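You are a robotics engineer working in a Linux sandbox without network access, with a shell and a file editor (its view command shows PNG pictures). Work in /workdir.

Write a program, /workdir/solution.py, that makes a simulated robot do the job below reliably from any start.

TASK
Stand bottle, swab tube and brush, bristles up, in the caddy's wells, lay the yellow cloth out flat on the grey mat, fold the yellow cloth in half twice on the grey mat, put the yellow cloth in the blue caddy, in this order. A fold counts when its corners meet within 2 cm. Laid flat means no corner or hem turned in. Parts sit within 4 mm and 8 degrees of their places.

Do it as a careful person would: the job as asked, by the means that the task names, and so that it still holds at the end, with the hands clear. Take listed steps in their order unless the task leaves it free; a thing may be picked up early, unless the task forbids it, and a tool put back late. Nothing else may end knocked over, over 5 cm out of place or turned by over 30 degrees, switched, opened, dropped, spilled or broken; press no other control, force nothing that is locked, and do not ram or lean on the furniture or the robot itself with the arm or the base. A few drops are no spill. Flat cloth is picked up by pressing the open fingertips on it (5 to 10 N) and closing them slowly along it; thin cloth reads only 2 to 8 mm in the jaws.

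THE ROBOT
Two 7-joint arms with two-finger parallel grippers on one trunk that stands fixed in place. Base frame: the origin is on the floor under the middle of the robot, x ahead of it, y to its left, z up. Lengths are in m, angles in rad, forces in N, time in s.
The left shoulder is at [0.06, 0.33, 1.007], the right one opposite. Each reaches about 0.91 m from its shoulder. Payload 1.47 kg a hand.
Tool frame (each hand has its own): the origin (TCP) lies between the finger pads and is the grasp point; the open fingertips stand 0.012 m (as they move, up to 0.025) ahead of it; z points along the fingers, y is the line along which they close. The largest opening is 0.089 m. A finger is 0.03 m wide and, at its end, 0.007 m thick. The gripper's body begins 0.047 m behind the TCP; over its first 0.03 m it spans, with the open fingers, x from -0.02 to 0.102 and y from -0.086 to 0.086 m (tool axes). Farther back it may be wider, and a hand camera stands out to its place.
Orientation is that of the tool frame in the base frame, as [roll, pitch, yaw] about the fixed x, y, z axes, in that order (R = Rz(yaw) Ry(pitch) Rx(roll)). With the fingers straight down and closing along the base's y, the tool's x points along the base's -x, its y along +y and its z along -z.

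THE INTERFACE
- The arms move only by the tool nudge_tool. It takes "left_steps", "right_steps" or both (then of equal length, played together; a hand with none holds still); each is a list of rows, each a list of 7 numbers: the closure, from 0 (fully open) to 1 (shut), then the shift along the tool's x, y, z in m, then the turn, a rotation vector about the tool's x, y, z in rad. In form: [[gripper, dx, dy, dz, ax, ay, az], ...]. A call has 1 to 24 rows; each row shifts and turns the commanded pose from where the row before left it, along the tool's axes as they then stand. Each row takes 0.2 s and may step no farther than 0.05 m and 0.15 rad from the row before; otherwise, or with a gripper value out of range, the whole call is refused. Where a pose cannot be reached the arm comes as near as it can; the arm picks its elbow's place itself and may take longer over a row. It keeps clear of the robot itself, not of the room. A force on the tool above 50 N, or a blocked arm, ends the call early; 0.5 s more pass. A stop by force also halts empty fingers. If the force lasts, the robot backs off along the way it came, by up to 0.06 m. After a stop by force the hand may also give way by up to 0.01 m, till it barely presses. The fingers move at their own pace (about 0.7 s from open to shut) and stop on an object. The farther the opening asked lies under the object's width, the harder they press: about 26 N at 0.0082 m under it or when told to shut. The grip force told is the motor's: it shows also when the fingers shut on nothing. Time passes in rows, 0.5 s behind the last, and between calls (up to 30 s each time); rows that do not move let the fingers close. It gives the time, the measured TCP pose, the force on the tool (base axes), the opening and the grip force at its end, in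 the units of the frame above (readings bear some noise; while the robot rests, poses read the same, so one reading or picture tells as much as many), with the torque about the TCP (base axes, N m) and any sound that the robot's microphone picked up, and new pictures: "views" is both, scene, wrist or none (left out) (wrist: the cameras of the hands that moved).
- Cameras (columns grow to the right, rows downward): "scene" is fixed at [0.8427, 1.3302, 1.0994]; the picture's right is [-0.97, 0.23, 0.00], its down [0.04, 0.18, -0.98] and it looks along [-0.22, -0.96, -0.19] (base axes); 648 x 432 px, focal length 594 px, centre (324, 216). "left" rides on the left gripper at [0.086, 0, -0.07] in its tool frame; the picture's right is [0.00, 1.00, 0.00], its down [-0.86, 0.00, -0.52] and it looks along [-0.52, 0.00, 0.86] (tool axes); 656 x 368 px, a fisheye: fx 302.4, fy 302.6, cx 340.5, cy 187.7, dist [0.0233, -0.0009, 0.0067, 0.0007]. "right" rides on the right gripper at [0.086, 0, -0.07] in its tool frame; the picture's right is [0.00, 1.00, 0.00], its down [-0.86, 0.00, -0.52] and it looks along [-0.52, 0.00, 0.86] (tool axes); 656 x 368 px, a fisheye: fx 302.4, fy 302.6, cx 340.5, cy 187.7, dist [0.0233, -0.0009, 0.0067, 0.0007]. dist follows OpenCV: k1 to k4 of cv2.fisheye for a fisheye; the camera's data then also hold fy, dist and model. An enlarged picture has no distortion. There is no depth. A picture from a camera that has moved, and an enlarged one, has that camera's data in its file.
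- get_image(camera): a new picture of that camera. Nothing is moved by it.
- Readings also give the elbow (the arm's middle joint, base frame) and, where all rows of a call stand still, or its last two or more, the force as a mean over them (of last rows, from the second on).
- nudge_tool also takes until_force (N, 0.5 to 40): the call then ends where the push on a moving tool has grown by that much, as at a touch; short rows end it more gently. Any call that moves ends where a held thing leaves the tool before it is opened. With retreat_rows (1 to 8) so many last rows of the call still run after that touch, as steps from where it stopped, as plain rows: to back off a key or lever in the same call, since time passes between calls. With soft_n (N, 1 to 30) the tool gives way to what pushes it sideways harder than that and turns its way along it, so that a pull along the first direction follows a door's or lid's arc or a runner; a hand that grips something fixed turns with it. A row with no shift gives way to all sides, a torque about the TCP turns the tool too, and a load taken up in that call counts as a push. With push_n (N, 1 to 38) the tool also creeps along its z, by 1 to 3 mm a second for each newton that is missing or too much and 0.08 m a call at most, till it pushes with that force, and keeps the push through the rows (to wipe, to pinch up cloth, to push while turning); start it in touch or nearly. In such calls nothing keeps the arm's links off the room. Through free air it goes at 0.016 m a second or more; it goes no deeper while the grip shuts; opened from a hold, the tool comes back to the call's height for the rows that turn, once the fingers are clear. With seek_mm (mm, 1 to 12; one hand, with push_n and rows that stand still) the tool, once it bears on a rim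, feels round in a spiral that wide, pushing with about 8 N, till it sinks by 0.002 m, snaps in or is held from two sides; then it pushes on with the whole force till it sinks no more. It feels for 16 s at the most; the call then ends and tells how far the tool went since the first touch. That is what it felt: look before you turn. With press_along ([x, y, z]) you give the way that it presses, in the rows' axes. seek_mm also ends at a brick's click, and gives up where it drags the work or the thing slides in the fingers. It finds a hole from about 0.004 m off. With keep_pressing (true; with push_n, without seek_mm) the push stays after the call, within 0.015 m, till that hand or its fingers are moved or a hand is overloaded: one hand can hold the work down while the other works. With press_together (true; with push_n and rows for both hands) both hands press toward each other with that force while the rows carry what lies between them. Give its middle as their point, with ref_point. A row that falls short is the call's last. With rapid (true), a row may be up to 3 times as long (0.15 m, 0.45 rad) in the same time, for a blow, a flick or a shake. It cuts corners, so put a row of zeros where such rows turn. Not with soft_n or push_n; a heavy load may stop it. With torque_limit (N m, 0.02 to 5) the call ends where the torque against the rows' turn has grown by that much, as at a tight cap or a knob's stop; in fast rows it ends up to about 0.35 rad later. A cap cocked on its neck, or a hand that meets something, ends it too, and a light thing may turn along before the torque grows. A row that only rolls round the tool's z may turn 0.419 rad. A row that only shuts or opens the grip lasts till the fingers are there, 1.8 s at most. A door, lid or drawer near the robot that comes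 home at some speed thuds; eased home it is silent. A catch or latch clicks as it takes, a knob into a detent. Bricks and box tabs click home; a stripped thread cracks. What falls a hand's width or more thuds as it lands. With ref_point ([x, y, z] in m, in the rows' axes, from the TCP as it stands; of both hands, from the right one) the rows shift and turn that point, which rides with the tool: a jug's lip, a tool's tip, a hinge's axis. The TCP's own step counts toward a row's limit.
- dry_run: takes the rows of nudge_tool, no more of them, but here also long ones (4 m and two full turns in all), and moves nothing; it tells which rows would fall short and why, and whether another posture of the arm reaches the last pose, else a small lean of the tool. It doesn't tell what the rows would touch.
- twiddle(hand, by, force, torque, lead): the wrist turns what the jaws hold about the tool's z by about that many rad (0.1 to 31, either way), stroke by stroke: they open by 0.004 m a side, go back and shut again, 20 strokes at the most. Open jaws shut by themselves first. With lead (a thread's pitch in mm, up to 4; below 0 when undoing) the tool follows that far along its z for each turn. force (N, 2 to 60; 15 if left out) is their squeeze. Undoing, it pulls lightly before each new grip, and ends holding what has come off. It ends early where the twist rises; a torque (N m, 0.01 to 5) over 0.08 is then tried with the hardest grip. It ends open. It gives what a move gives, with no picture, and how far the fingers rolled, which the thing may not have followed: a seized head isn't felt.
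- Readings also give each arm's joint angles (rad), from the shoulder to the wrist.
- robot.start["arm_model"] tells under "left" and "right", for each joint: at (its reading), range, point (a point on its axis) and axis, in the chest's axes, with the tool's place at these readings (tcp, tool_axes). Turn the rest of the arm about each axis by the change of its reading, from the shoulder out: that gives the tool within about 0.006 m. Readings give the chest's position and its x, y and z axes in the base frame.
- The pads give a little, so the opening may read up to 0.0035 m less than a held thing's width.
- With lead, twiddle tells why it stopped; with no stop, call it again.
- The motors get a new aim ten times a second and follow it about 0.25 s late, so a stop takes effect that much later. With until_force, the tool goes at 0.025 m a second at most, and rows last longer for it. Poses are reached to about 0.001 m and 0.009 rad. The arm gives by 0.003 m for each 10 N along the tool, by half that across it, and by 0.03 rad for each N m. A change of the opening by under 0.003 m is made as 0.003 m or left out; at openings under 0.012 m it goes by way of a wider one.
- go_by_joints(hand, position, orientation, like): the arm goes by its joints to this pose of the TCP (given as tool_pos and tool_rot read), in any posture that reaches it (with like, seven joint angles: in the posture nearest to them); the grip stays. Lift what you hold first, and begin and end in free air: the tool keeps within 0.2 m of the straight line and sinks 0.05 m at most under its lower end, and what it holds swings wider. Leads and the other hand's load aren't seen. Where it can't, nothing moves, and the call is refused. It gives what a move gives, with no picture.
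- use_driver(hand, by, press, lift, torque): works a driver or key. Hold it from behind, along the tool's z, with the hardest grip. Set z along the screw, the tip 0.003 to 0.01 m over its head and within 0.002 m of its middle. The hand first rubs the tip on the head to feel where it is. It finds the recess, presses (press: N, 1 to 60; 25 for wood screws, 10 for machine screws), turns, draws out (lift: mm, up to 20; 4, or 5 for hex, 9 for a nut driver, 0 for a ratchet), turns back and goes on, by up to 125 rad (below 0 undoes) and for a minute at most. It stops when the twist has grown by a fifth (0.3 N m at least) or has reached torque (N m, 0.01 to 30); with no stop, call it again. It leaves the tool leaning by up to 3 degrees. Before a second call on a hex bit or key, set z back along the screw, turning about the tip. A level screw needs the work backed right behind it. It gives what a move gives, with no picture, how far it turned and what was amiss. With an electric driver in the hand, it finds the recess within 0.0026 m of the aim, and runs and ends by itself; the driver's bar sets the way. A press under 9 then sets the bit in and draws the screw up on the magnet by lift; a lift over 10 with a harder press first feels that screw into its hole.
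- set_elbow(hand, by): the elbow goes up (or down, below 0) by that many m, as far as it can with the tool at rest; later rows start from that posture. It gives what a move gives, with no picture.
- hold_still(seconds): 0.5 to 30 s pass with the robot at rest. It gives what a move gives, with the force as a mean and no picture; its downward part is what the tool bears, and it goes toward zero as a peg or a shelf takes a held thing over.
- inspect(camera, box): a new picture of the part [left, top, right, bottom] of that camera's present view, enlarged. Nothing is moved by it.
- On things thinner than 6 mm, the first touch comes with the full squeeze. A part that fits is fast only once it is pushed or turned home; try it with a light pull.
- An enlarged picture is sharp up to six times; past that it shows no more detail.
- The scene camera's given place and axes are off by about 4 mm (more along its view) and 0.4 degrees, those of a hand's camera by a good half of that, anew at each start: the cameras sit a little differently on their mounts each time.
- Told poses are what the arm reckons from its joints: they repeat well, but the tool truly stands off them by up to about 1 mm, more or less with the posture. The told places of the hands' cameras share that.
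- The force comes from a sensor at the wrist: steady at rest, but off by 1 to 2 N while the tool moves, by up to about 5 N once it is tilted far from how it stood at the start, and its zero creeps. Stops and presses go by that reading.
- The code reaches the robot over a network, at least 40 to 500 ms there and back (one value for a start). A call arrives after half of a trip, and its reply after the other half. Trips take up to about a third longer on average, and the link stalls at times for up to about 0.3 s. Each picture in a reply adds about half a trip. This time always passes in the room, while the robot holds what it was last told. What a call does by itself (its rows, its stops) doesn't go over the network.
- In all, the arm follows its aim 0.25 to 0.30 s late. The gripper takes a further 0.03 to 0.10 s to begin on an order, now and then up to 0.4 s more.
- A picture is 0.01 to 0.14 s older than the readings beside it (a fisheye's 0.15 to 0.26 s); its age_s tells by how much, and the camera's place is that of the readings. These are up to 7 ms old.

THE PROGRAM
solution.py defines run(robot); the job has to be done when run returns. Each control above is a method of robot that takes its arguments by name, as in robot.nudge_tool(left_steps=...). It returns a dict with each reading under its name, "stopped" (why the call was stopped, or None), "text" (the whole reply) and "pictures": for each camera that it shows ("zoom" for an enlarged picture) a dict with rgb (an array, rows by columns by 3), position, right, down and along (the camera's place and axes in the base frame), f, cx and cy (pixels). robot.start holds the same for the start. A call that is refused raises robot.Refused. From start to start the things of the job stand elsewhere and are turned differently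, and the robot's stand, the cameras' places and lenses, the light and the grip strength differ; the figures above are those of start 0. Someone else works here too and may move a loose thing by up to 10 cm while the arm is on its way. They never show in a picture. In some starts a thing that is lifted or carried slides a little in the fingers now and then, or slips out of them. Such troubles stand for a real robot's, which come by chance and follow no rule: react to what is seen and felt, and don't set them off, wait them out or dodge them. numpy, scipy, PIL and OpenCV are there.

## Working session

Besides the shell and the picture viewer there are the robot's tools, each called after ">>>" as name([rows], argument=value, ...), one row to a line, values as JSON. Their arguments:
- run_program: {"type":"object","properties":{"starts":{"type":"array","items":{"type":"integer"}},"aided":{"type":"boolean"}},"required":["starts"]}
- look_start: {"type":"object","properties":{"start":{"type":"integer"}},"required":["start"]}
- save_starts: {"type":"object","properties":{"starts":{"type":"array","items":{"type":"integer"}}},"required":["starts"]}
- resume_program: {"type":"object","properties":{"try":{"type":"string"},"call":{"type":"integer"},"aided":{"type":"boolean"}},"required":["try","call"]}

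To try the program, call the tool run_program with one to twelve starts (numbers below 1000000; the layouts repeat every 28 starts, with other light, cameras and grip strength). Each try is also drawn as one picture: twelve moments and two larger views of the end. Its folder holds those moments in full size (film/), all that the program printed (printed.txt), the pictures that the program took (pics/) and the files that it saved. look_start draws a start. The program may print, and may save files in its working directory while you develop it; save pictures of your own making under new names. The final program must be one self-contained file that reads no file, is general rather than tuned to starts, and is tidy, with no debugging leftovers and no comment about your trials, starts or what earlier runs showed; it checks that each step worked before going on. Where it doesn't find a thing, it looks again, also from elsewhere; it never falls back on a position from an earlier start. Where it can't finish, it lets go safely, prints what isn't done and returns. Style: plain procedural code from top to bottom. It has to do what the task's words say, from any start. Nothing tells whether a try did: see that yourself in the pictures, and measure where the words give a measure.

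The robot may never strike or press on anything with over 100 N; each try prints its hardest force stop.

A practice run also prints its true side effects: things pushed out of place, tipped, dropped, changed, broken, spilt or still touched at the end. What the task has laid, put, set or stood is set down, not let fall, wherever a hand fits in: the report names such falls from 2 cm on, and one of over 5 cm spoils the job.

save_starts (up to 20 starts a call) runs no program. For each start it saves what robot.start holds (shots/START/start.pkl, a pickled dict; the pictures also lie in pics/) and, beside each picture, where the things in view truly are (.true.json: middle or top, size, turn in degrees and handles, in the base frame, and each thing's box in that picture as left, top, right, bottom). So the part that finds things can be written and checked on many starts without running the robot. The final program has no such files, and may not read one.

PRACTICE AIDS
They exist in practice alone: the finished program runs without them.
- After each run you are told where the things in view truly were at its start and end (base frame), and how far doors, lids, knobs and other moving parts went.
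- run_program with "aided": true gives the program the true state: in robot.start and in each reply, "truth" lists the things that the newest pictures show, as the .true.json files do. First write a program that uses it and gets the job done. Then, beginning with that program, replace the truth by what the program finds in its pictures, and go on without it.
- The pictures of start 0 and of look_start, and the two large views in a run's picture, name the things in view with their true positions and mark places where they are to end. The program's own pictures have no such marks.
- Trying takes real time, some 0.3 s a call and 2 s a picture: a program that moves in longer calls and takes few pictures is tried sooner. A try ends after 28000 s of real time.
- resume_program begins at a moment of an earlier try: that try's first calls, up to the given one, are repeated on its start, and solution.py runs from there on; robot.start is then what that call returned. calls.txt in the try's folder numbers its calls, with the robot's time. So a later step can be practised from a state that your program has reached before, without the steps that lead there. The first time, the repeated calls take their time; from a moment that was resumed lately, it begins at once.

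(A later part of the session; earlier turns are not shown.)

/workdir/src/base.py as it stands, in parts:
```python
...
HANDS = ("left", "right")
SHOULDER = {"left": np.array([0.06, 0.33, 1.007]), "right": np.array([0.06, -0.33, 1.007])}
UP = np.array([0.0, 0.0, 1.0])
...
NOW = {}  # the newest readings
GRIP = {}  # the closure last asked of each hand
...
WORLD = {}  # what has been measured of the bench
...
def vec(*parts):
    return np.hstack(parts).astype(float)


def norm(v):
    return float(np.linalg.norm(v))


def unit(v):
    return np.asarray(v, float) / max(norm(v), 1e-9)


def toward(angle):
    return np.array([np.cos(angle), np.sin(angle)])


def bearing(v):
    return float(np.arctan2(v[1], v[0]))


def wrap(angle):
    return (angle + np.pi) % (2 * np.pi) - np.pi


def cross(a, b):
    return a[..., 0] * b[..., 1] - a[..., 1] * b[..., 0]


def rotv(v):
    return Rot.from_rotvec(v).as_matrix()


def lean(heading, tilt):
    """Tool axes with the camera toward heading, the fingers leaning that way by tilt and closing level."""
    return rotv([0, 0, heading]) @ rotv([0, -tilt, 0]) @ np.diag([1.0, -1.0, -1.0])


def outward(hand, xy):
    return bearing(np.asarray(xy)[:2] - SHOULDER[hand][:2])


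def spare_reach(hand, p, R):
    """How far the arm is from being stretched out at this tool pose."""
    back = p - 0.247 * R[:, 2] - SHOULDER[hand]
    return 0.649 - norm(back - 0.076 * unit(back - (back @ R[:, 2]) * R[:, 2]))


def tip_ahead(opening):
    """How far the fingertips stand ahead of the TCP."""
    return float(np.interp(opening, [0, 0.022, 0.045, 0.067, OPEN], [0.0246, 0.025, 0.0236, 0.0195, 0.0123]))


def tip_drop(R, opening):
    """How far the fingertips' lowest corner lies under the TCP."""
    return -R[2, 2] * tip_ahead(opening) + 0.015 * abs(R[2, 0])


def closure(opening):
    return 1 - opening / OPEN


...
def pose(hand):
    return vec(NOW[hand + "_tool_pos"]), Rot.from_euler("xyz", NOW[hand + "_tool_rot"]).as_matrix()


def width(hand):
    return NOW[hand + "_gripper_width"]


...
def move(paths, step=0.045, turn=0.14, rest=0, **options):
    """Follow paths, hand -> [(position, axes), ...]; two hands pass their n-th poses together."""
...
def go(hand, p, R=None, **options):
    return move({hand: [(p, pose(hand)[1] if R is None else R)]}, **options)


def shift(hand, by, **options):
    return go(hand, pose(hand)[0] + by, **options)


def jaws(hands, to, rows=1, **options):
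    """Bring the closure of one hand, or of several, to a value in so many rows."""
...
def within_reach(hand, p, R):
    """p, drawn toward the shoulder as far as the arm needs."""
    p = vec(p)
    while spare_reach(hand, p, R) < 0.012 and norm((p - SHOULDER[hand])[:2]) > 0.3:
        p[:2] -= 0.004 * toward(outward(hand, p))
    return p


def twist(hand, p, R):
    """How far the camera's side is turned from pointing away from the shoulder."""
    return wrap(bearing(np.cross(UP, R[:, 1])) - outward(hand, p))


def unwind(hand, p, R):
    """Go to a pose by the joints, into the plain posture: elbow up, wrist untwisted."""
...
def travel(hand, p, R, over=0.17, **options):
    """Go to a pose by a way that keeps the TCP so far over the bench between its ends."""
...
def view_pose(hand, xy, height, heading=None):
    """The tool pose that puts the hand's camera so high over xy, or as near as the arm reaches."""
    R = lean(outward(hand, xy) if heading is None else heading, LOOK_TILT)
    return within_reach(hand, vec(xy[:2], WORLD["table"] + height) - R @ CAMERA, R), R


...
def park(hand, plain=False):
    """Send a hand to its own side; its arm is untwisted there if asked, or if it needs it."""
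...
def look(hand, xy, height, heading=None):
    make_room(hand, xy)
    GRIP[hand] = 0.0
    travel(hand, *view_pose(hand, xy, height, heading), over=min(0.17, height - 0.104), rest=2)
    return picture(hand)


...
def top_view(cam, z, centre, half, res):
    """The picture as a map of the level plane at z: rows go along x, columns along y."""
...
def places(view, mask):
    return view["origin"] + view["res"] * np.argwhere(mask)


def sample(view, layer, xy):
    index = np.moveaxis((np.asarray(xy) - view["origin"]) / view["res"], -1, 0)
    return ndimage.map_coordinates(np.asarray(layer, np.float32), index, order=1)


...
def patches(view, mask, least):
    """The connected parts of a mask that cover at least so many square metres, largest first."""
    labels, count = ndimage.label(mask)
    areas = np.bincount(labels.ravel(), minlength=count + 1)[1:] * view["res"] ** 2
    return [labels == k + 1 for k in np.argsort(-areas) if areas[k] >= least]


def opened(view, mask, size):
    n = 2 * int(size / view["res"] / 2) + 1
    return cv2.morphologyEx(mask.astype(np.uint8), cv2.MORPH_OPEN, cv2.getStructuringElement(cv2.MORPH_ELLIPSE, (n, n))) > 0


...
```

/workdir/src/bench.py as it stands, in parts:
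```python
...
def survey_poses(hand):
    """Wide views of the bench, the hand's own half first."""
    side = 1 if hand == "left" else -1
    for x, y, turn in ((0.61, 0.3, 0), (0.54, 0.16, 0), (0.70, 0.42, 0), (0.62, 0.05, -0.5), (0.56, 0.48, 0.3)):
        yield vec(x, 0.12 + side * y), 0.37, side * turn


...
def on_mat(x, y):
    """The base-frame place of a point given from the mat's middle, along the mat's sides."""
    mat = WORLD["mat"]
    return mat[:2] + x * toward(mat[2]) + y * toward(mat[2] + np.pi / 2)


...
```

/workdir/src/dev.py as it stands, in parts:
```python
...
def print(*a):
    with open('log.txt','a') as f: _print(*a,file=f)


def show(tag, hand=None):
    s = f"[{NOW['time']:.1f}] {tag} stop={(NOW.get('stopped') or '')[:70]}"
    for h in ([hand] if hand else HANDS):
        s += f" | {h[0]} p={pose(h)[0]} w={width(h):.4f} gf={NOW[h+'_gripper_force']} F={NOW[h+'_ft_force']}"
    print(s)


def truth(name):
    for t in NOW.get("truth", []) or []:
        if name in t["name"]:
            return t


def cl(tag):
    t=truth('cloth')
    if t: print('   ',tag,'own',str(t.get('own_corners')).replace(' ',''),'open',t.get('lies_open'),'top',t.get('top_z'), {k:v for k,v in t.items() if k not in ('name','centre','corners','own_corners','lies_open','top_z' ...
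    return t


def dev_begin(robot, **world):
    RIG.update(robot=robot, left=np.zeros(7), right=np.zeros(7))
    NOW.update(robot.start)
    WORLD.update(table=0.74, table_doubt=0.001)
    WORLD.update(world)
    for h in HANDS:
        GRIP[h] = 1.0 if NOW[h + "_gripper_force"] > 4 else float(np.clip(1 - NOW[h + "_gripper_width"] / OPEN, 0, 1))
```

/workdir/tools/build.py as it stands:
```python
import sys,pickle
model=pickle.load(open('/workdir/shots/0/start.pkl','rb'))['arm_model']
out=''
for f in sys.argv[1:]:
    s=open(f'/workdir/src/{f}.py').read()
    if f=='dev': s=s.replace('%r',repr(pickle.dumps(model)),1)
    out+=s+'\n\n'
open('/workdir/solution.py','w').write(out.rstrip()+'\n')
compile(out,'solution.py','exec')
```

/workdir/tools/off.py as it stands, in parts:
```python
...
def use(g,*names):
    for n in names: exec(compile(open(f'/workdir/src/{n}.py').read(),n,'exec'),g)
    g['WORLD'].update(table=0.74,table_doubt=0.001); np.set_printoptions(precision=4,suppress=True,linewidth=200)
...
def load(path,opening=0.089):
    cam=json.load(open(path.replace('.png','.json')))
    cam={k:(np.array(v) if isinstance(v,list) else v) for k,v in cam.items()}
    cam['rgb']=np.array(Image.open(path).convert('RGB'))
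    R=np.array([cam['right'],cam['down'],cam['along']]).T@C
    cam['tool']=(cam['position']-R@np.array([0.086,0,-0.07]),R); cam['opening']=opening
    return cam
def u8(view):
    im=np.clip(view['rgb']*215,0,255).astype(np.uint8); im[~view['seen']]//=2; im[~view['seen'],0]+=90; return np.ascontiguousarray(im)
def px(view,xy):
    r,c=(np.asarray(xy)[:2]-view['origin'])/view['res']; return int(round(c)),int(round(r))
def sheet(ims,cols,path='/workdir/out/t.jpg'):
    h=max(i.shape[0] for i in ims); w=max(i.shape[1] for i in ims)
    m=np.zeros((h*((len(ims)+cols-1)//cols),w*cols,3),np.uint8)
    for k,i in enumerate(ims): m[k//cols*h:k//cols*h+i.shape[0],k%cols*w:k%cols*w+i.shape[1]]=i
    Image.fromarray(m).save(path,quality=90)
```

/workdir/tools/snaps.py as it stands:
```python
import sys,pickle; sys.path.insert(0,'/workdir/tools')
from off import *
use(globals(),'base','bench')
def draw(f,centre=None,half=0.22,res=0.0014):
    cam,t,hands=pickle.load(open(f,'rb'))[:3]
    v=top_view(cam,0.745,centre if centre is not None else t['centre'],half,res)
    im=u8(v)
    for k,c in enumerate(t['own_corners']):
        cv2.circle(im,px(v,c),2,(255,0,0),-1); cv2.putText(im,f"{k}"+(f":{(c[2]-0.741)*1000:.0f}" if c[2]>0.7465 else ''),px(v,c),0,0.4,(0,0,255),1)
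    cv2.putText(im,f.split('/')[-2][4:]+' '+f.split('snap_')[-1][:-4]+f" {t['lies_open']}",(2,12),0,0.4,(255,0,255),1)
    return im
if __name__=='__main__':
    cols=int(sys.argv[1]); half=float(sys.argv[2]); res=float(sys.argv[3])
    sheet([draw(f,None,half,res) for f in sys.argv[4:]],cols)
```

```bash
cd /workdir; python3 tools/snaps.py 6 0.2 0.0014 $(for n in 0 1 2 3; do ls runs/021_*/snap_$n.pkl; done)
```

```text
(no output)
```

View /workdir/out/t.jpg

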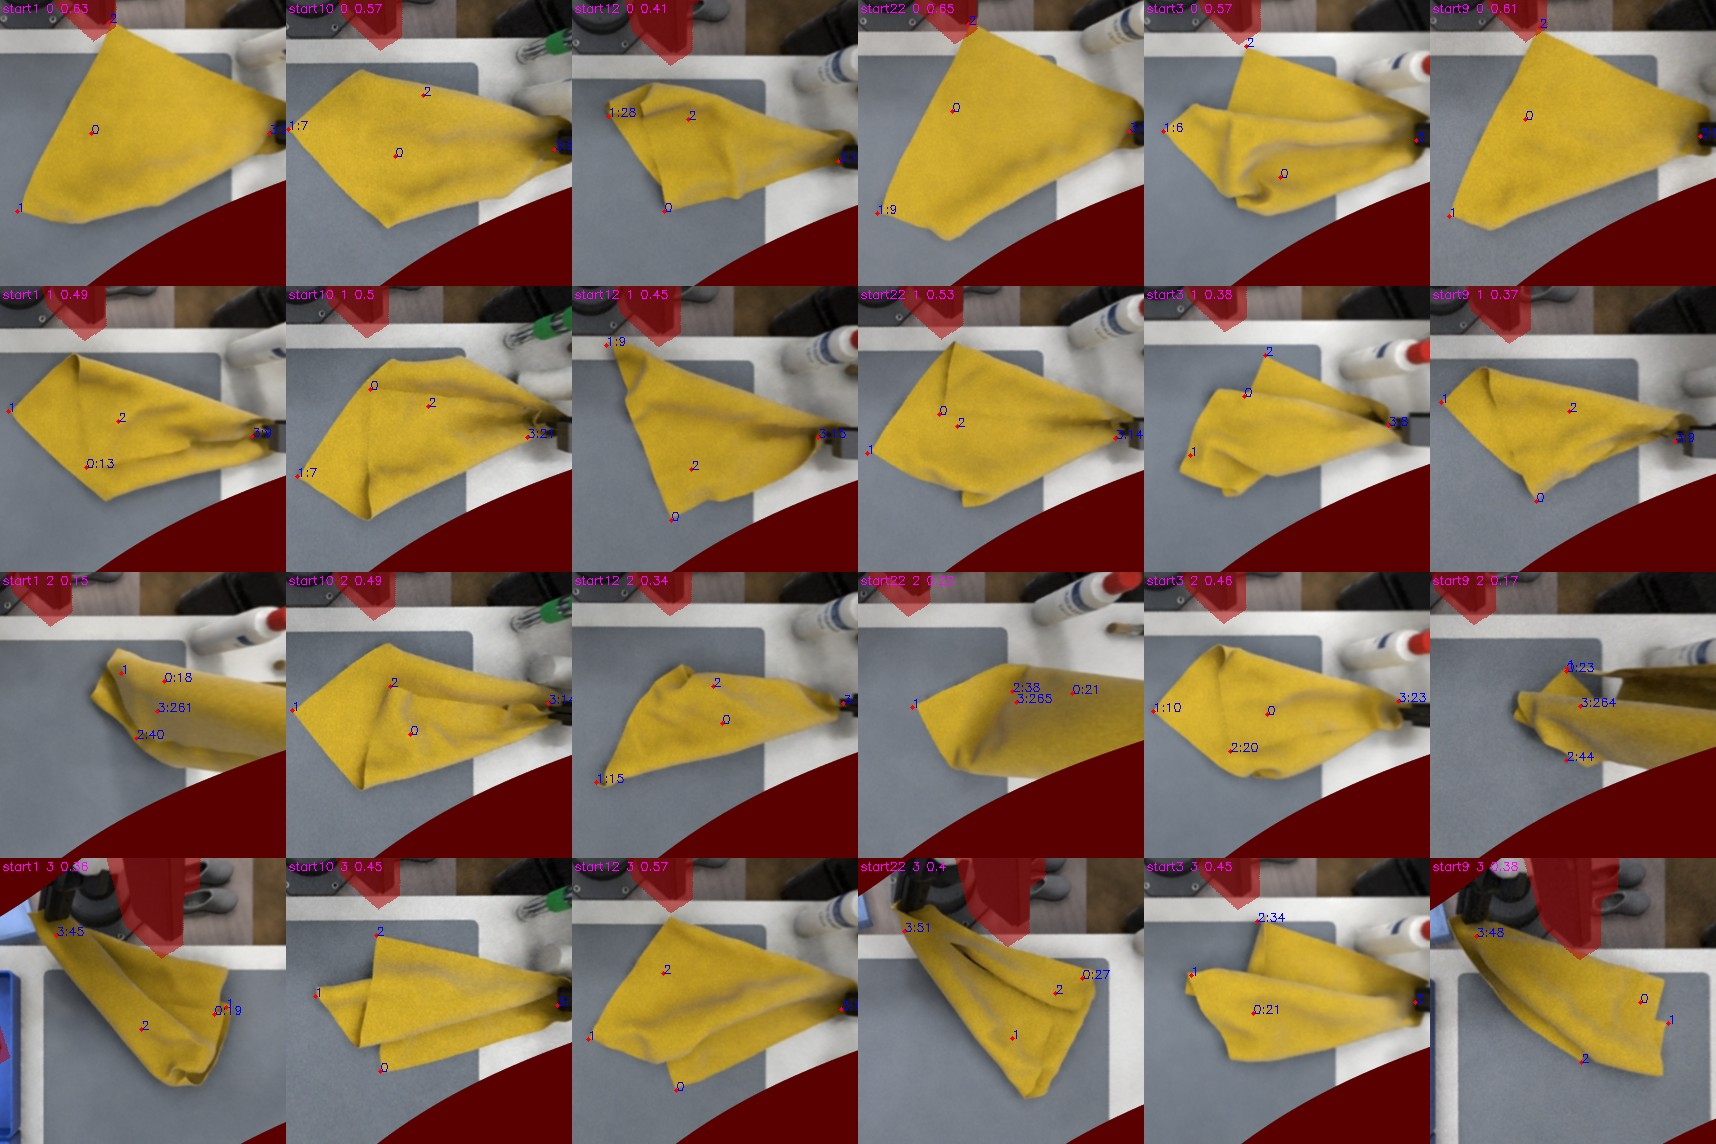

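```bash
cd /workdir; python3 - <<'E'
import pickle,glob,numpy as np
np.set_printoptions(precision=3,suppress=True)
for f in sorted(glob.glob('runs/021*/snap_[013].pkl')):
    cam,t,h=pickle.load(open(f,'rb'))
    c=np.array(t['own_corners'])
    print(f[5:],np.linalg.norm(c-np.roll(c,-1,0),axis=1),np.linalg.norm(c[:2]-c[2:],axis=1).round(3), np.linalg.norm(c-h['left'][0],axis=1))
E
grep -n "short\|hang\|laid" runs/021_start1/log.txt | cut -c1-200; sed -n 20,40p runs/021_start1/calls.txt | cut -c1-200
```

```text
021_start1/snap_0.pkl [0.151 0.294 0.272 0.248] [0.157 0.369] [0.245 0.365 0.269 0.035]
021_start1/snap_1.pkl [0.135 0.155 0.189 0.236] [0.078 0.344] [0.242 0.349 0.196 0.036]
021_start1/snap_3.pkl [0.026 0.124 0.182 0.25 ] [0.106 0.262] [0.246 0.26  0.19  0.038]
021_start10/snap_0.pkl [0.155 0.195 0.198 0.222] [0.094 0.373] [0.219 0.366 0.191 0.037]
021_start10/snap_1.pkl [0.158 0.208 0.147 0.231] [0.085 0.327] [0.243 0.344 0.161 0.032]
021_start10/snap_3.pkl [0.138 0.12  0.272 0.265] [0.19  0.338] [0.26  0.328 0.259 0.034]
021_start12/snap_0.pkl [0.157 0.116 0.219 0.254] [0.132 0.329] [0.258 0.327 0.219 0.028]
021_start12/snap_1.pkl [0.261 0.21  0.185 0.236] [0.076 0.324] [0.248 0.335 0.198 0.029]
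021_start12/snap_3.pkl [0.143 0.14  0.254 0.258] [0.165 0.357] [0.264 0.359 0.255 0.029]
021_start22/snap_0.pkl [0.178 0.294 0.271 0.249] [0.124 0.371] [0.245 0.364 0.27  0.034]
021_start22/snap_1.pkl [0.115 0.132 0.223 0.249] [0.03  0.349] [0.246 0.347 0.221 0.032]
021_start22/snap_3.pkl [0.131 0.088 0.233 0.258] [0.048 0.218] [0.248 0.224 0.23  0.037]
021_start3/snap_0.pkl [0.176 0.166 0.272 0.198] [0.189 0.355] [0.194 0.347 0.263 0.042]
021_start3/snap_1.pkl [0.113 0.175 0.198 0.205] [0.064 0.28 ] [0.217 0.292 0.208 0.037]
021_start3/snap_3.pkl [0.103 0.124 0.251 0.228] [0.13  0.315] [0.22  0.309 0.239 0.045]
021_start9/snap_0.pkl [0.173 0.293 0.273 0.246] [0.13 0.37] [0.243 0.366 0.269 0.034]
021_start9/snap_1.pkl [0.192 0.179 0.154 0.212] [0.134 0.332] [0.222 0.336 0.161 0.034]
021_start9/snap_3.pkl [0.049 0.133 0.233 0.251] [0.117 0.298] [0.252 0.298 0.242 0.035]
2:[13.3] touch stop=stopped in row 8 (left hand): the force on the tool changed by as much | l p=[0.6606 0.5323 0.7673] w=0.0317 gf=0.1 F=[0.0, 0.0, 1.0]
7:[32.3] hang stop= | l p=[ 0.6386 -0.0605  1.1388] w=0.0029 gf=11.6 F=[0.2, 0.3, 0.2]
8:[39.5] laid stop= | l p=[0.6409 0.3596 0.7847] w=0.0029 gf=11.9 F=[0.3, 0.1, 0.0]
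12:[51.5] hang stop= | l p=[ 0.6394 -0.0598  1.1412] w=0.0029 gf=11.5 F=[0.1, 0.1, -0.1]
13:[58.7] laid stop= | l p=[0.6407 0.3601 0.7858] w=0.0029 gf=11.2 F=[0.2, 0.1, 0.3]
17:[71.1] hang stop= | l p=[0.6339 0.255  1.0647] w=0.0029 gf=10.8 F=[-0.3, 0.0, 0.4]
18:[72.9] laid stop= | l p=[0.6227 0.2708 1.04  ] w=0.0029 gf=11.7 F=[-0.2, 0.4, 0.3]
22:[79.8] hang stop= | l p=[0.6228 0.2709 1.04  ] w=0.0029 gf=11.6 F=[-0.1, 0.1, 0.2]
23:[85.4] laid stop= | l p=[ 0.4746 -0.0135  0.8203] w=0.0029 gf=11.4 F=[0.0, 0.1, 0.2]
20 51.5 s nudge_tool
21 55.1 s nudge_tool
22 58.7 s nudge_tool
23 61.5 s nudge_tool
24 61.6 s get_image
25 64.1 s nudge_tool
26 69.5 s nudge_tool
27 71.1 s nudge_tool
28 71.9 s nudge_tool
29 72.9 s nudge_tool
30 75.7 s nudge_tool
31 75.8 s get_image
32 78.2 s nudge_tool
33 79.0 s nudge_tool
34 79.8 s nudge_tool
35 80.6 s nudge_tool
36 85.4 s nudge_tool
37 88.2 s nudge_tool
38 88.2 s get_image
39 90.6 s nudge_tool
```

```bash
cd /workdir; cat > src/cloth_see.py <<'E'
# ---------------------------------------------------------------- seeing the cloth

SIDE = 0.298
PITCH = 0.002  # the spacing of the points of an outline


def see_cloth(cam, centre, half, res=0.001, rise=0.003):
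    """The cloth in a top view: its mask, and its outline as evenly spaced points that run anticlockwise; or None."""
    view = top_view(cam, WORLD["table"] + rise, centre, half, res)
    red, green, blue = cv2.split(view["rgb"])
    yellow = (np.minimum(red, green) - blue) / np.maximum(np.maximum(red, green), 0.05)
    x = view["origin"][0] + res * np.arange(len(red))[:, None]
    mask = view["seen"] & (yellow > np.where(x < WORLD["edge"], 0.5, 0.34)) & (red > 0.08) & (green < 1.1 * red)
    found = [m for m in patches(view, opened(view, mask, 0.003), 0.0006) if np.percentile(yellow[m], 70) > 0.5]
    if not found:
        return None
    mask = ndimage.binary_fill_holes(found[0])
    line = max(cv2.findContours(mask.astype(np.uint8), cv2.RETR_EXTERNAL, cv2.CHAIN_APPROX_NONE)[0], key=len)[:, 0, ::-1]
    line = view["origin"] + res * ndimage.gaussian_filter1d(line.astype(float), 1.2, axis=0, mode="wrap")
    if cross(line, np.roll(line, -1, 0)).sum() < 0:
        line = line[::-1]
    run = np.cumsum(np.linalg.norm(line - np.roll(line, 1, 0), axis=1))
    line = np.column_stack([np.interp(np.arange(0, run[-1], PITCH), run, line[:, i], period=run[-1]) for i in range(2)])
    free = sample(view, ndimage.binary_erosion(view["seen"], iterations=3), line) > 0.9
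    view.update(mask=mask, line=line, free=free, area=mask.sum() * res ** 2, middle=places(view, mask).mean(0))
    return view


def fit_line(points):
    """Middle and direction (from the first point on) of the line through points, and their scatter about it."""
    middle = points.mean(0)
    _, size, axes = np.linalg.svd(points - middle, full_matrices=False)
    return middle, axes[0] * np.sign(axes[0] @ (points[-1] - points[0])), size[1] / np.sqrt(len(points))


def meet(a, u, b, v):
    return a + u * cross(b - a, v) / cross(u, v)


def tips(view):
    """The outline's jutting points; doubt is low where one looks like a true corner that lies flat."""
    line, count = view["line"], len(view["line"])
    back, on = np.roll(line, 9, 0) - line, np.roll(line, -9, 0) - line
    angle = np.arctan2(cross(on, back), (on * back).sum(1)) % (2 * np.pi)
    shade = cv2.GaussianBlur(np.log(view["rgb"][..., 0] + 0.03), (0, 0), 0.0015 / view["res"])
    found = []
    for i in np.flatnonzero((angle == ndimage.minimum_filter1d(angle, 19, mode="wrap")) & (angle < 2.55)):
        arms = [(i + side * np.arange(3, 22)) % count for side in (-1, 1)]
        if not view["free"][np.hstack([arm[:12] for arm in arms])].all():
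            continue
        (a, u, rough_a), (b, v, rough_b) = (fit_line(line[arm[view["free"][arm]]]) for arm in arms)
        spread, inward = np.arctan2(cross(v, u), u @ v) % (2 * np.pi), unit(u + v)
        if spread > 2.7:
            continue
        blunt = norm(meet(a, u, b, v) - line[i]) if spread > 0.3 else 0.02
        patch = line[i] + np.array([r * toward(bearing(inward) + t * spread) for r in np.linspace(0.012, 0.045, 8) for t in np.linspace(-0.33, 0.33, 7)])
        parts = [abs(spread - np.pi / 2) / 0.2, max(blunt - 0.002, 0) / 0.003, (rough_a + rough_b) / 0.0012, sample(view, shade, patch).std() / 0.04]
        found.append({"at": meet(a, u, b, v) if blunt < 0.004 else line[i], "inward": inward, "doubt": sum(parts), "index": i,
                      "parts": np.array(parts),  # DEV
                      })
    return found
E
cat > out/a.py <<'E'
import sys,pickle; sys.path.insert(0,'tools')
from off import *
use(globals(),'base','bench','cloth_see'); WORLD['edge']=0.495
ims=[]
def one(cam,t,tag):
    v=see_cloth(cam,t['centre'],0.26)
    if v is None: return
    im=u8(v); own=np.array(t['own_corners'])
    for p,f in zip(v['line'],v['free']): cv2.circle(im,px(v,p),0,(0,255,0) if f else (255,0,0),-1)
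    for k,c in enumerate(own): cv2.circle(im,px(v,c),3,(255,0,0),-1)
    for c in tips(v):
        d=np.linalg.norm(own[:,:2]-c['at'],axis=1)
        print(tag,'TRUE ' if d.min()<0.012 else 'false',f"{c['doubt']:.1f}",c['parts'].round(1),f"{d.min():.4f}")
        cv2.line(im,px(v,c['at']),px(v,c['at']+0.03*c['inward']),(0,0,255),2); cv2.putText(im,f"{c['doubt']:.1f}",px(v,c['at']),0,0.8,(255,0,255),2)
    ims.append(cv2.resize(im,None,fx=0.55,fy=0.55,interpolation=cv2.INTER_AREA))
for f in sorted(glob.glob('runs/021*/snap_[013].pkl')):
    cam,t,h=pickle.load(open(f,'rb')); one(cam,t,f[9:-4])
for f in sorted(glob.glob('runs/021*/pics/004_left.png'))+sorted(glob.glob('runs/020*/pics/004_left.png')):
    s=int(f.split('start')[1].split('/')[0])
    if '020' in f and s not in (7,16): continue
    t=[t for t in json.load(open(f'shots/{s}/pics/000_left.true.json'))['things'] if 'cloth' in t['name']][0]
    one(load(f),t,f'heap{s}')
sheet(ims,6)
E
python3 out/a.py > out/a.txt; grep TRUE out/a.txt | cut -c1-80; grep false out/a.txt | sort -k3 -n | head -20
```

```text
start1/snap_0 TRUE  1.0 [0.1 0.1 0.3 0.5] 0.0035
start1/snap_1 TRUE  1.8 [0.3 0.4 0.5 0.6] 0.0024
start10/snap_0 TRUE  1.0 [0.1 0.  0.4 0.5] 0.0012
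start10/snap_1 TRUE  0.8 [0.2 0.  0.4 0.2] 0.0019
start10/snap_3 TRUE  1.6 [0.4 0.  0.3 1. ] 0.0013
start10/snap_3 TRUE  6.5 [2.9 1.9 0.6 1. ] 0.0088
start10/snap_3 TRUE  2.8 [0.6 0.5 0.8 1. ] 0.0039
start12/snap_0 TRUE  2.5 [0.3 0.4 0.9 0.9] 0.0050
start12/snap_0 TRUE  20.2 [ 3.4  2.5  2.8 11.5] 0.0114
start12/snap_1 TRUE  1.8 [0.5 0.4 0.3 0.5] 0.0018
start12/snap_3 TRUE  1.8 [0.5 0.2 0.6 0.5] 0.0024
start12/snap_3 TRUE  1.6 [0.2 0.  0.7 0.8] 0.0031
start22/snap_0 TRUE  1.0 [0.2 0.2 0.3 0.3] 0.0057
start22/snap_1 TRUE  0.7 [0.1 0.  0.2 0.3] 0.0067
start3/snap_0 TRUE  0.7 [0.1 0.  0.3 0.4] 0.0019
start3/snap_0 TRUE  1.3 [0.1 0.2 0.3 0.8] 0.0014
start3/snap_1 TRUE  1.2 [0.1 0.  0.3 0.8] 0.0014
start3/snap_3 TRUE  6.5 [1.  2.1 3.1 0.4] 0.0042
start3/snap_3 TRUE  1.6 [0.1 0.  0.3 1.2] 0.0116
start9/snap_0 TRUE  1.0 [0.1 0.  0.5 0.3] 0.0028
start9/snap_1 TRUE  1.0 [0.1 0.  0.4 0.6] 0.0001
start9/snap_1 TRUE  6.7 [2.4 1.7 2.  0.6] 0.0071
heap1 TRUE  5.3 [2.7 0.  0.8 1.8] 0.0073
heap1 TRUE  5.5 [1.3 1.2 1.5 1.4] 0.0071
heap10 TRUE  4.1 [0.3 0.8 0.8 2.3] 0.0041
heap12 TRUE  4.1 [0.1 0.4 1.1 2.5] 0.0020
heap22 TRUE  3.4 [0.8 0.2 1.1 1.2] 0.0051
heap3 TRUE  2.6 [0.6 0.1 0.5 1.4] 0.0056
heap9 TRUE  3.8 [0.4 1.1 1.3 1.1] 0.0110
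heap9 TRUE  16.8 [2.4 6.2 5.8 2.3] 0.0069
heap9 TRUE  3.0 [0.4 0.3 0.9 1.4] 0.0017
heap16 TRUE  2.8 [0.1 0.1 0.5 2.2] 0.0036
heap7 TRUE  2.6 [0.2 0.4 0.7 1.4] 0.0013
start9/snap_3 false 1.4 [0.5 0.  0.3 0.6] 0.0457
start1/snap_3 false 1.7 [0.2 0.  0.6 0.9] 0.0531
start3/snap_1 false 2.5 [0.1 0.3 0.7 1.4] 0.0273
start22/snap_3 false 3.3 [1.1 0.  1.2 1. ] 0.0210
start3/snap_1 false 3.4 [2.  0.3 0.5 0.5] 0.0399
start9/snap_3 false 3.5 [1.3 0.6 1.  0.6] 0.0745
start1/snap_1 false 3.9 [2.6 0.  0.4 1. ] 0.0531
start10/snap_0 false 4.1 [2.5 0.  0.7 0.9] 0.1004
start12/snap_3 false 4.1 [1.9 0.3 0.8 1.2] 0.0782
start12/snap_0 false 4.3 [0.6 0.5 0.5 2.7] 0.0174
start3/snap_3 false 4.3 [2.  0.3 0.9 1.1] 0.0714
start10/snap_0 false 4.5 [3.3 0.  0.3 0.9] 0.0970
start3/snap_0 false 4.7 [3.2 0.  0.5 1. ] 0.0560
heap22 false 5.0 [0.6 1.3 1.5 1.7] 0.0154
start22/snap_1 false 5.2 [2.3 0.1 0.3 2.5] 0.1020
start22/snap_3 false 5.5 [0.4 1.8 2.2 1.1] 0.0849
heap3 false 5.9 [3.1 1.3 1.1 0.4] 0.0165
start10/snap_1 false 6.0 [3.8 0.3 0.6 1.3] 0.0477
heap7 false 6.2 [2.  1.3 2.4 0.5] 0.0125
heap7 false 6.3 [2.1 0.7 0.9 2.6] 0.0655
```

View /workdir/out/t.jpg

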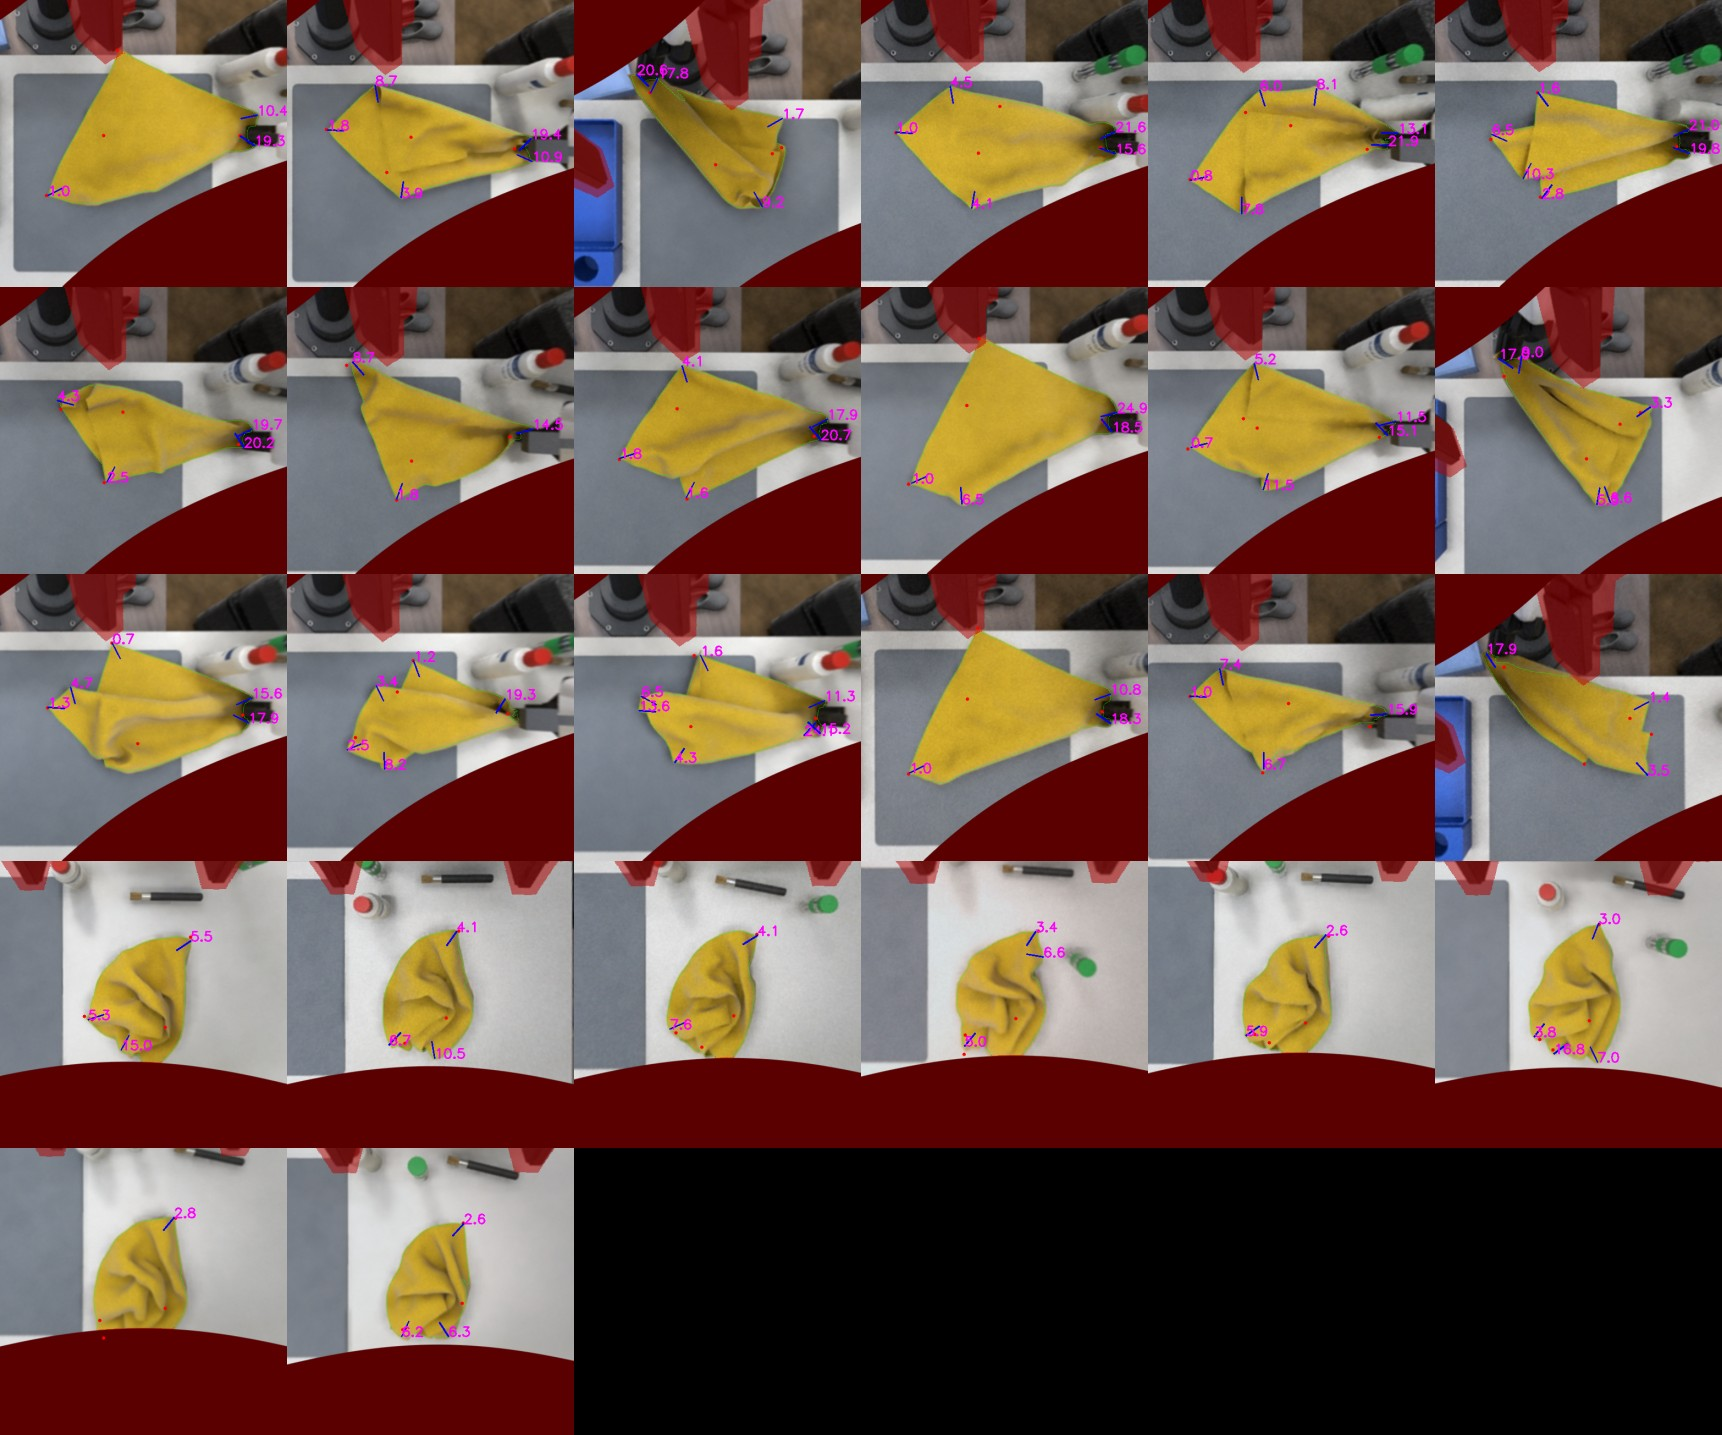

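```bash
cd /workdir; cat > src/cloth_move.py <<'E'
# ---------------------------------------------------------------- handling the cloth

PINCH = 0.032  # the opening with which a corner is pinched
INSET = 0.02  # how far inside the corner the pinch is centred
SPAN = 0.245  # between two hands that hold neighbouring corners taut
SIGN = {"left": 1, "right": -1}


def look_at_cloth(hand, xy, heading=None):
    """The cloth from high above xy, as see_cloth gives it; the camera stands back so that the fingers hide nothing."""
    heading = outward(hand, xy) if heading is None else heading
    return see_cloth(look(hand, xy - 0.06 * toward(heading), 0.38, heading), xy, 0.36)


def holds_cloth(hand):
    return GRIP[hand] == 1 and width(hand) > 0.0009


def pinch_pose(hand, xy, heading, opening=PINCH):
    """The least leaning tool pose that has the fingertips on the bench about xy, or None."""
    for tilt in np.arange(0, 0.8, 0.05):
        R = lean(heading, tilt)
        touch = tip_ahead(opening) * R[:, 2] - min(0.009, 0.06 * tilt) * R[:, 0]
        p = vec(xy - touch[:2], WORLD["table"] + 0.002 + tip_drop(R, opening))
        if spare_reach(hand, p + 0.05 * UP, R) > 0.008:
            return (p, R) if abs(twist(hand, p, R)) < 2.2 else None
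    return None


def corner_grip(hand, tip, side):
    """The pose for pinching a corner along its middle line, the camera on the given side of that line."""
    return pinch_pose(hand, tip["at"] + INSET * tip["inward"], bearing(tip["inward"]) + side * np.pi / 2)


def hover(hand, tip, side):
    """Go over a corner and measure it from close by; returns the pose for pinching it, or None if it is gone."""
    p, R = corner_grip(hand, tip, side)
    GRIP[hand] = 0.0
    travel(hand, p + 0.05 * UP, R, over=0.13, rest=2)
    view = see_cloth(picture(hand), tip["at"], 0.1, 0.0006)
    near = [t for t in (tips(view) if view else []) if norm(t["at"] - tip["at"]) < 0.016]
    print('hover', hand, tip["at"], tip["inward"], [(t["at"], t["inward"], round(t["doubt"], 1)) for t in near], NOW[hand + "_joint angles"])  # DEV
    if near:
        tip = dict(tip, at=min(near, key=lambda t: t["doubt"])["at"])
    elif view is None or np.linalg.norm(view["line"] - tip["at"], axis=1).min() > 0.008:
        return None
    return corner_grip(hand, tip, side)


def pinch(poses, opening=PINCH):
    """Press the fingertips on the cloth and close them along it; poses: hand -> pose."""
    for hand, (p, R) in poses.items():
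        GRIP[hand] = closure(opening)
        move({hand: [(vec(p[:2], pose(hand)[0][2]), R), (p + 0.015 * UP, R)]}, step=0.015)
        go(hand, p - 0.008 * UP, R, step=0.005, until_force=3)
        press = {"push_n": 7, "press_along": (-UP @ R).tolist()}
        jaws(hand, GRIP[hand], rows=2, **press)
        jaws(hand, 1.0, rows=7, **press)
        shift(hand, 0.008 * UP)
        show('pinched', hand)  # DEV
    return all(map(holds_cloth, poses))


def hold_pose(hand, tip, heading, tilt=0.0):
    """The tool pose with its shut fingertips at tip, leaning away from the shoulder by tilt or as much more as needed."""
    axis = vec(toward(outward(hand, tip) - np.pi / 2), 0)
    for angle in np.arange(tilt, 1.3, 0.03):
        R = rotv(angle * axis) @ lean(heading, 0)
        p = tip - tip_ahead(0) * R[:, 2] + 0.015 * abs(R[2, 0]) * UP
        if spare_reach(hand, p, R) > 0.02:
            break
    return within_reach(hand, p, R), R


def fingertips(hand):
    p, R = pose(hand)
    return p + tip_ahead(width(hand)) * R[:, 2]


def draw(paths, step=0.025):
    """Move hands that hold the cloth along paths; False if one of them lost it or did not arrive."""
    move(paths, step=step, turn=0.12)
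    show('drawn'); print('   ', [NOW[h + "_joint angles"] for h in paths], [round(norm(pose(h)[0] - paths[h][-1][0]), 3) for h in paths])  # DEV
    return all(holds_cloth(h) and norm(pose(h)[0] - paths[h][-1][0]) < 0.015 for h in paths)


def release(hands):
    jaws(hands, closure(PINCH), rows=4)
    move({h: [(within_reach(h, pose(h)[0] + 0.06 * UP, pose(h)[1]), pose(h)[1])] for h in hands}, step=0.015)


def over_mat(x, y, height):
    return vec(on_mat(x, y), WORLD["table"] + 0.002 + height)


def trail(hand):
    """Hang the held cloth from one hand and draw it out over the mat, so that its edges run straight from the hand."""
    side, start = SIGN[hand], fingertips(hand)
    way = toward(side * 1.25)
    heading = bearing(way) - side * np.pi / 2
    first = on_mat(-0.10, -side * 0.165)
    spots = [(start[:2] + 0.3 * (on_mat(0, 0) - start[:2]), 0.28), (on_mat(-0.06, 0), 0.42), (first, 0.42)]
    spots += [(first + run * way, height) for run, height in ((0.02, 0.36), (0.13, 0.22), (0.26, 0.1), (0.39, 0.02), (0.375, 0.015))]
    turns = [wrap(bearing(np.cross(UP, pose(hand)[1][:, 1])) - heading) * 0.5] + [0] * 7
    return draw({hand: [hold_pose(hand, vec(xy, WORLD["table"] + height), heading + turn) for (xy, height), turn in zip(spots, turns)]})


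def lay_out(away):
    """Hang the cloth from both hands and lay it on the mat, the held edge ending on the near side or, with away, on the far side."""
    ahead = 1 if away else -1
    tips_now = {h: fingertips(h) for h in HANDS}
    middle, across = (tips_now["left"] + tips_now["right"])[:2] / 2, (tips_now["left"] - tips_now["right"])[:2]
    span, turn = min(norm(across), SPAN), wrap(bearing(across) - WORLD["mat"][2] - np.pi / 2)
    headings = {h: WORLD["mat"][2] - ahead * SIGN[h] * np.pi / 4 for h in HANDS}
    twists = {h: wrap(bearing(np.cross(UP, pose(h)[1][:, 1])) - headings[h]) for h in HANDS}

    def both(xy, height, span, left_over=0.0):
        half = span / 2 * toward(WORLD["mat"][2] + np.pi / 2 + left_over * turn)
        return [hold_pose(h, vec(xy + SIGN[h] * half, WORLD["table"] + 0.002 + height), headings[h] + left_over * twists[h]) for h in HANDS]

    def run(steps, **options):
        return draw({h: [s[k] for s in steps] for k, h in enumerate(HANDS)}, **options)

    centre = on_mat(-0.02, -0.01)
    if not run([both(middle + t * (centre - middle), 0.04 + 0.34 * t, span - 0.02 * min(3 * t, 1), 1 - t) for t in np.linspace(0.2, 1, 5)]):
        return False
    cl('hang'); picture('left')  # DEV
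    end = ahead * (SIDE / 2 - 0.02) - 0.008
    steps = [both(on_mat(end - ahead * back, -0.01), height, SPAN) for back, height in
             ((0.30, 0.34), (0.30, 0.29), (0.27, 0.255), (0.18, 0.16), (0.09, 0.075), (0.03, 0.03), (-0.008, 0.016), (0, 0.002))]
    return run(steps, step=0.02)
E
cat > src/c2.py <<'E'
def snap(tag, cam=None):
    t = cl(tag)
    _pk.dump((LAST['cam'], t, {h: pose(h) for h in HANDS}), open(f'snap_{tag}.pkl', 'wb'))

LAST={}
_picture=picture
def picture(hand):
    LAST['cam']=_picture(hand); return LAST['cam']

def run(robot):
    dev_begin(robot, edge=0.495)
    WORLD['mat']=vec(truth('mat')['top'][:2],0)
    t0=_tm.time()
    for hand in HANDS:
        unwind(hand, *view_pose(hand, *next(survey_poses(hand))))
    view=look_at_cloth('left',vec(0.75,0.41)); snap('a')
    tip=min((t for t in tips(view) if corner_grip('left',t,1)),key=lambda t:t['doubt']+30*norm(t['at']-SHOULDER['left'][:2]))
    g=hover('left',tip,1)
    if not pinch({'left':g}): return
    park('right')
    for n in range(3):
        if not trail('left'): return
        apex=fingertips('left')[:2]
        GRIP['right']=0; travel('right',*view_pose('right',on_mat(-0.12,-0.08),0.36,0.2),rest=2)
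        view=see_cloth(picture('right'),on_mat(0,0),0.3); snap(f'k{n}')
        ts=tips(view)
        print([(round(norm(t['at']-apex),3),round(t['doubt'],1),t['at']) for t in ts])
        ts=[t for t in ts if 0.22<norm(t['at']-apex)<0.29 and t['doubt']<3.5 and corner_grip('right',t,-1)]
        if ts: break
        park('right')
    else: return
    tip=min(ts,key=lambda t:t['doubt'])
    g=hover('right',tip,-1)
    if not pinch({'right':g}): return
    away=cross(apex-tip['at'],tip['inward'])>0
    print('away',away)
    if not lay_out(away): return
    picture('left'); cl('laid')
    release(HANDS)
    park('left')
    view=look_at_cloth('right',on_mat(0,0),0); snap('z')
    print(_tm.time()-t0)
E
python3 tools/build.py base bench cloth_see cloth_move dev c2
```

```text
(no output)
```

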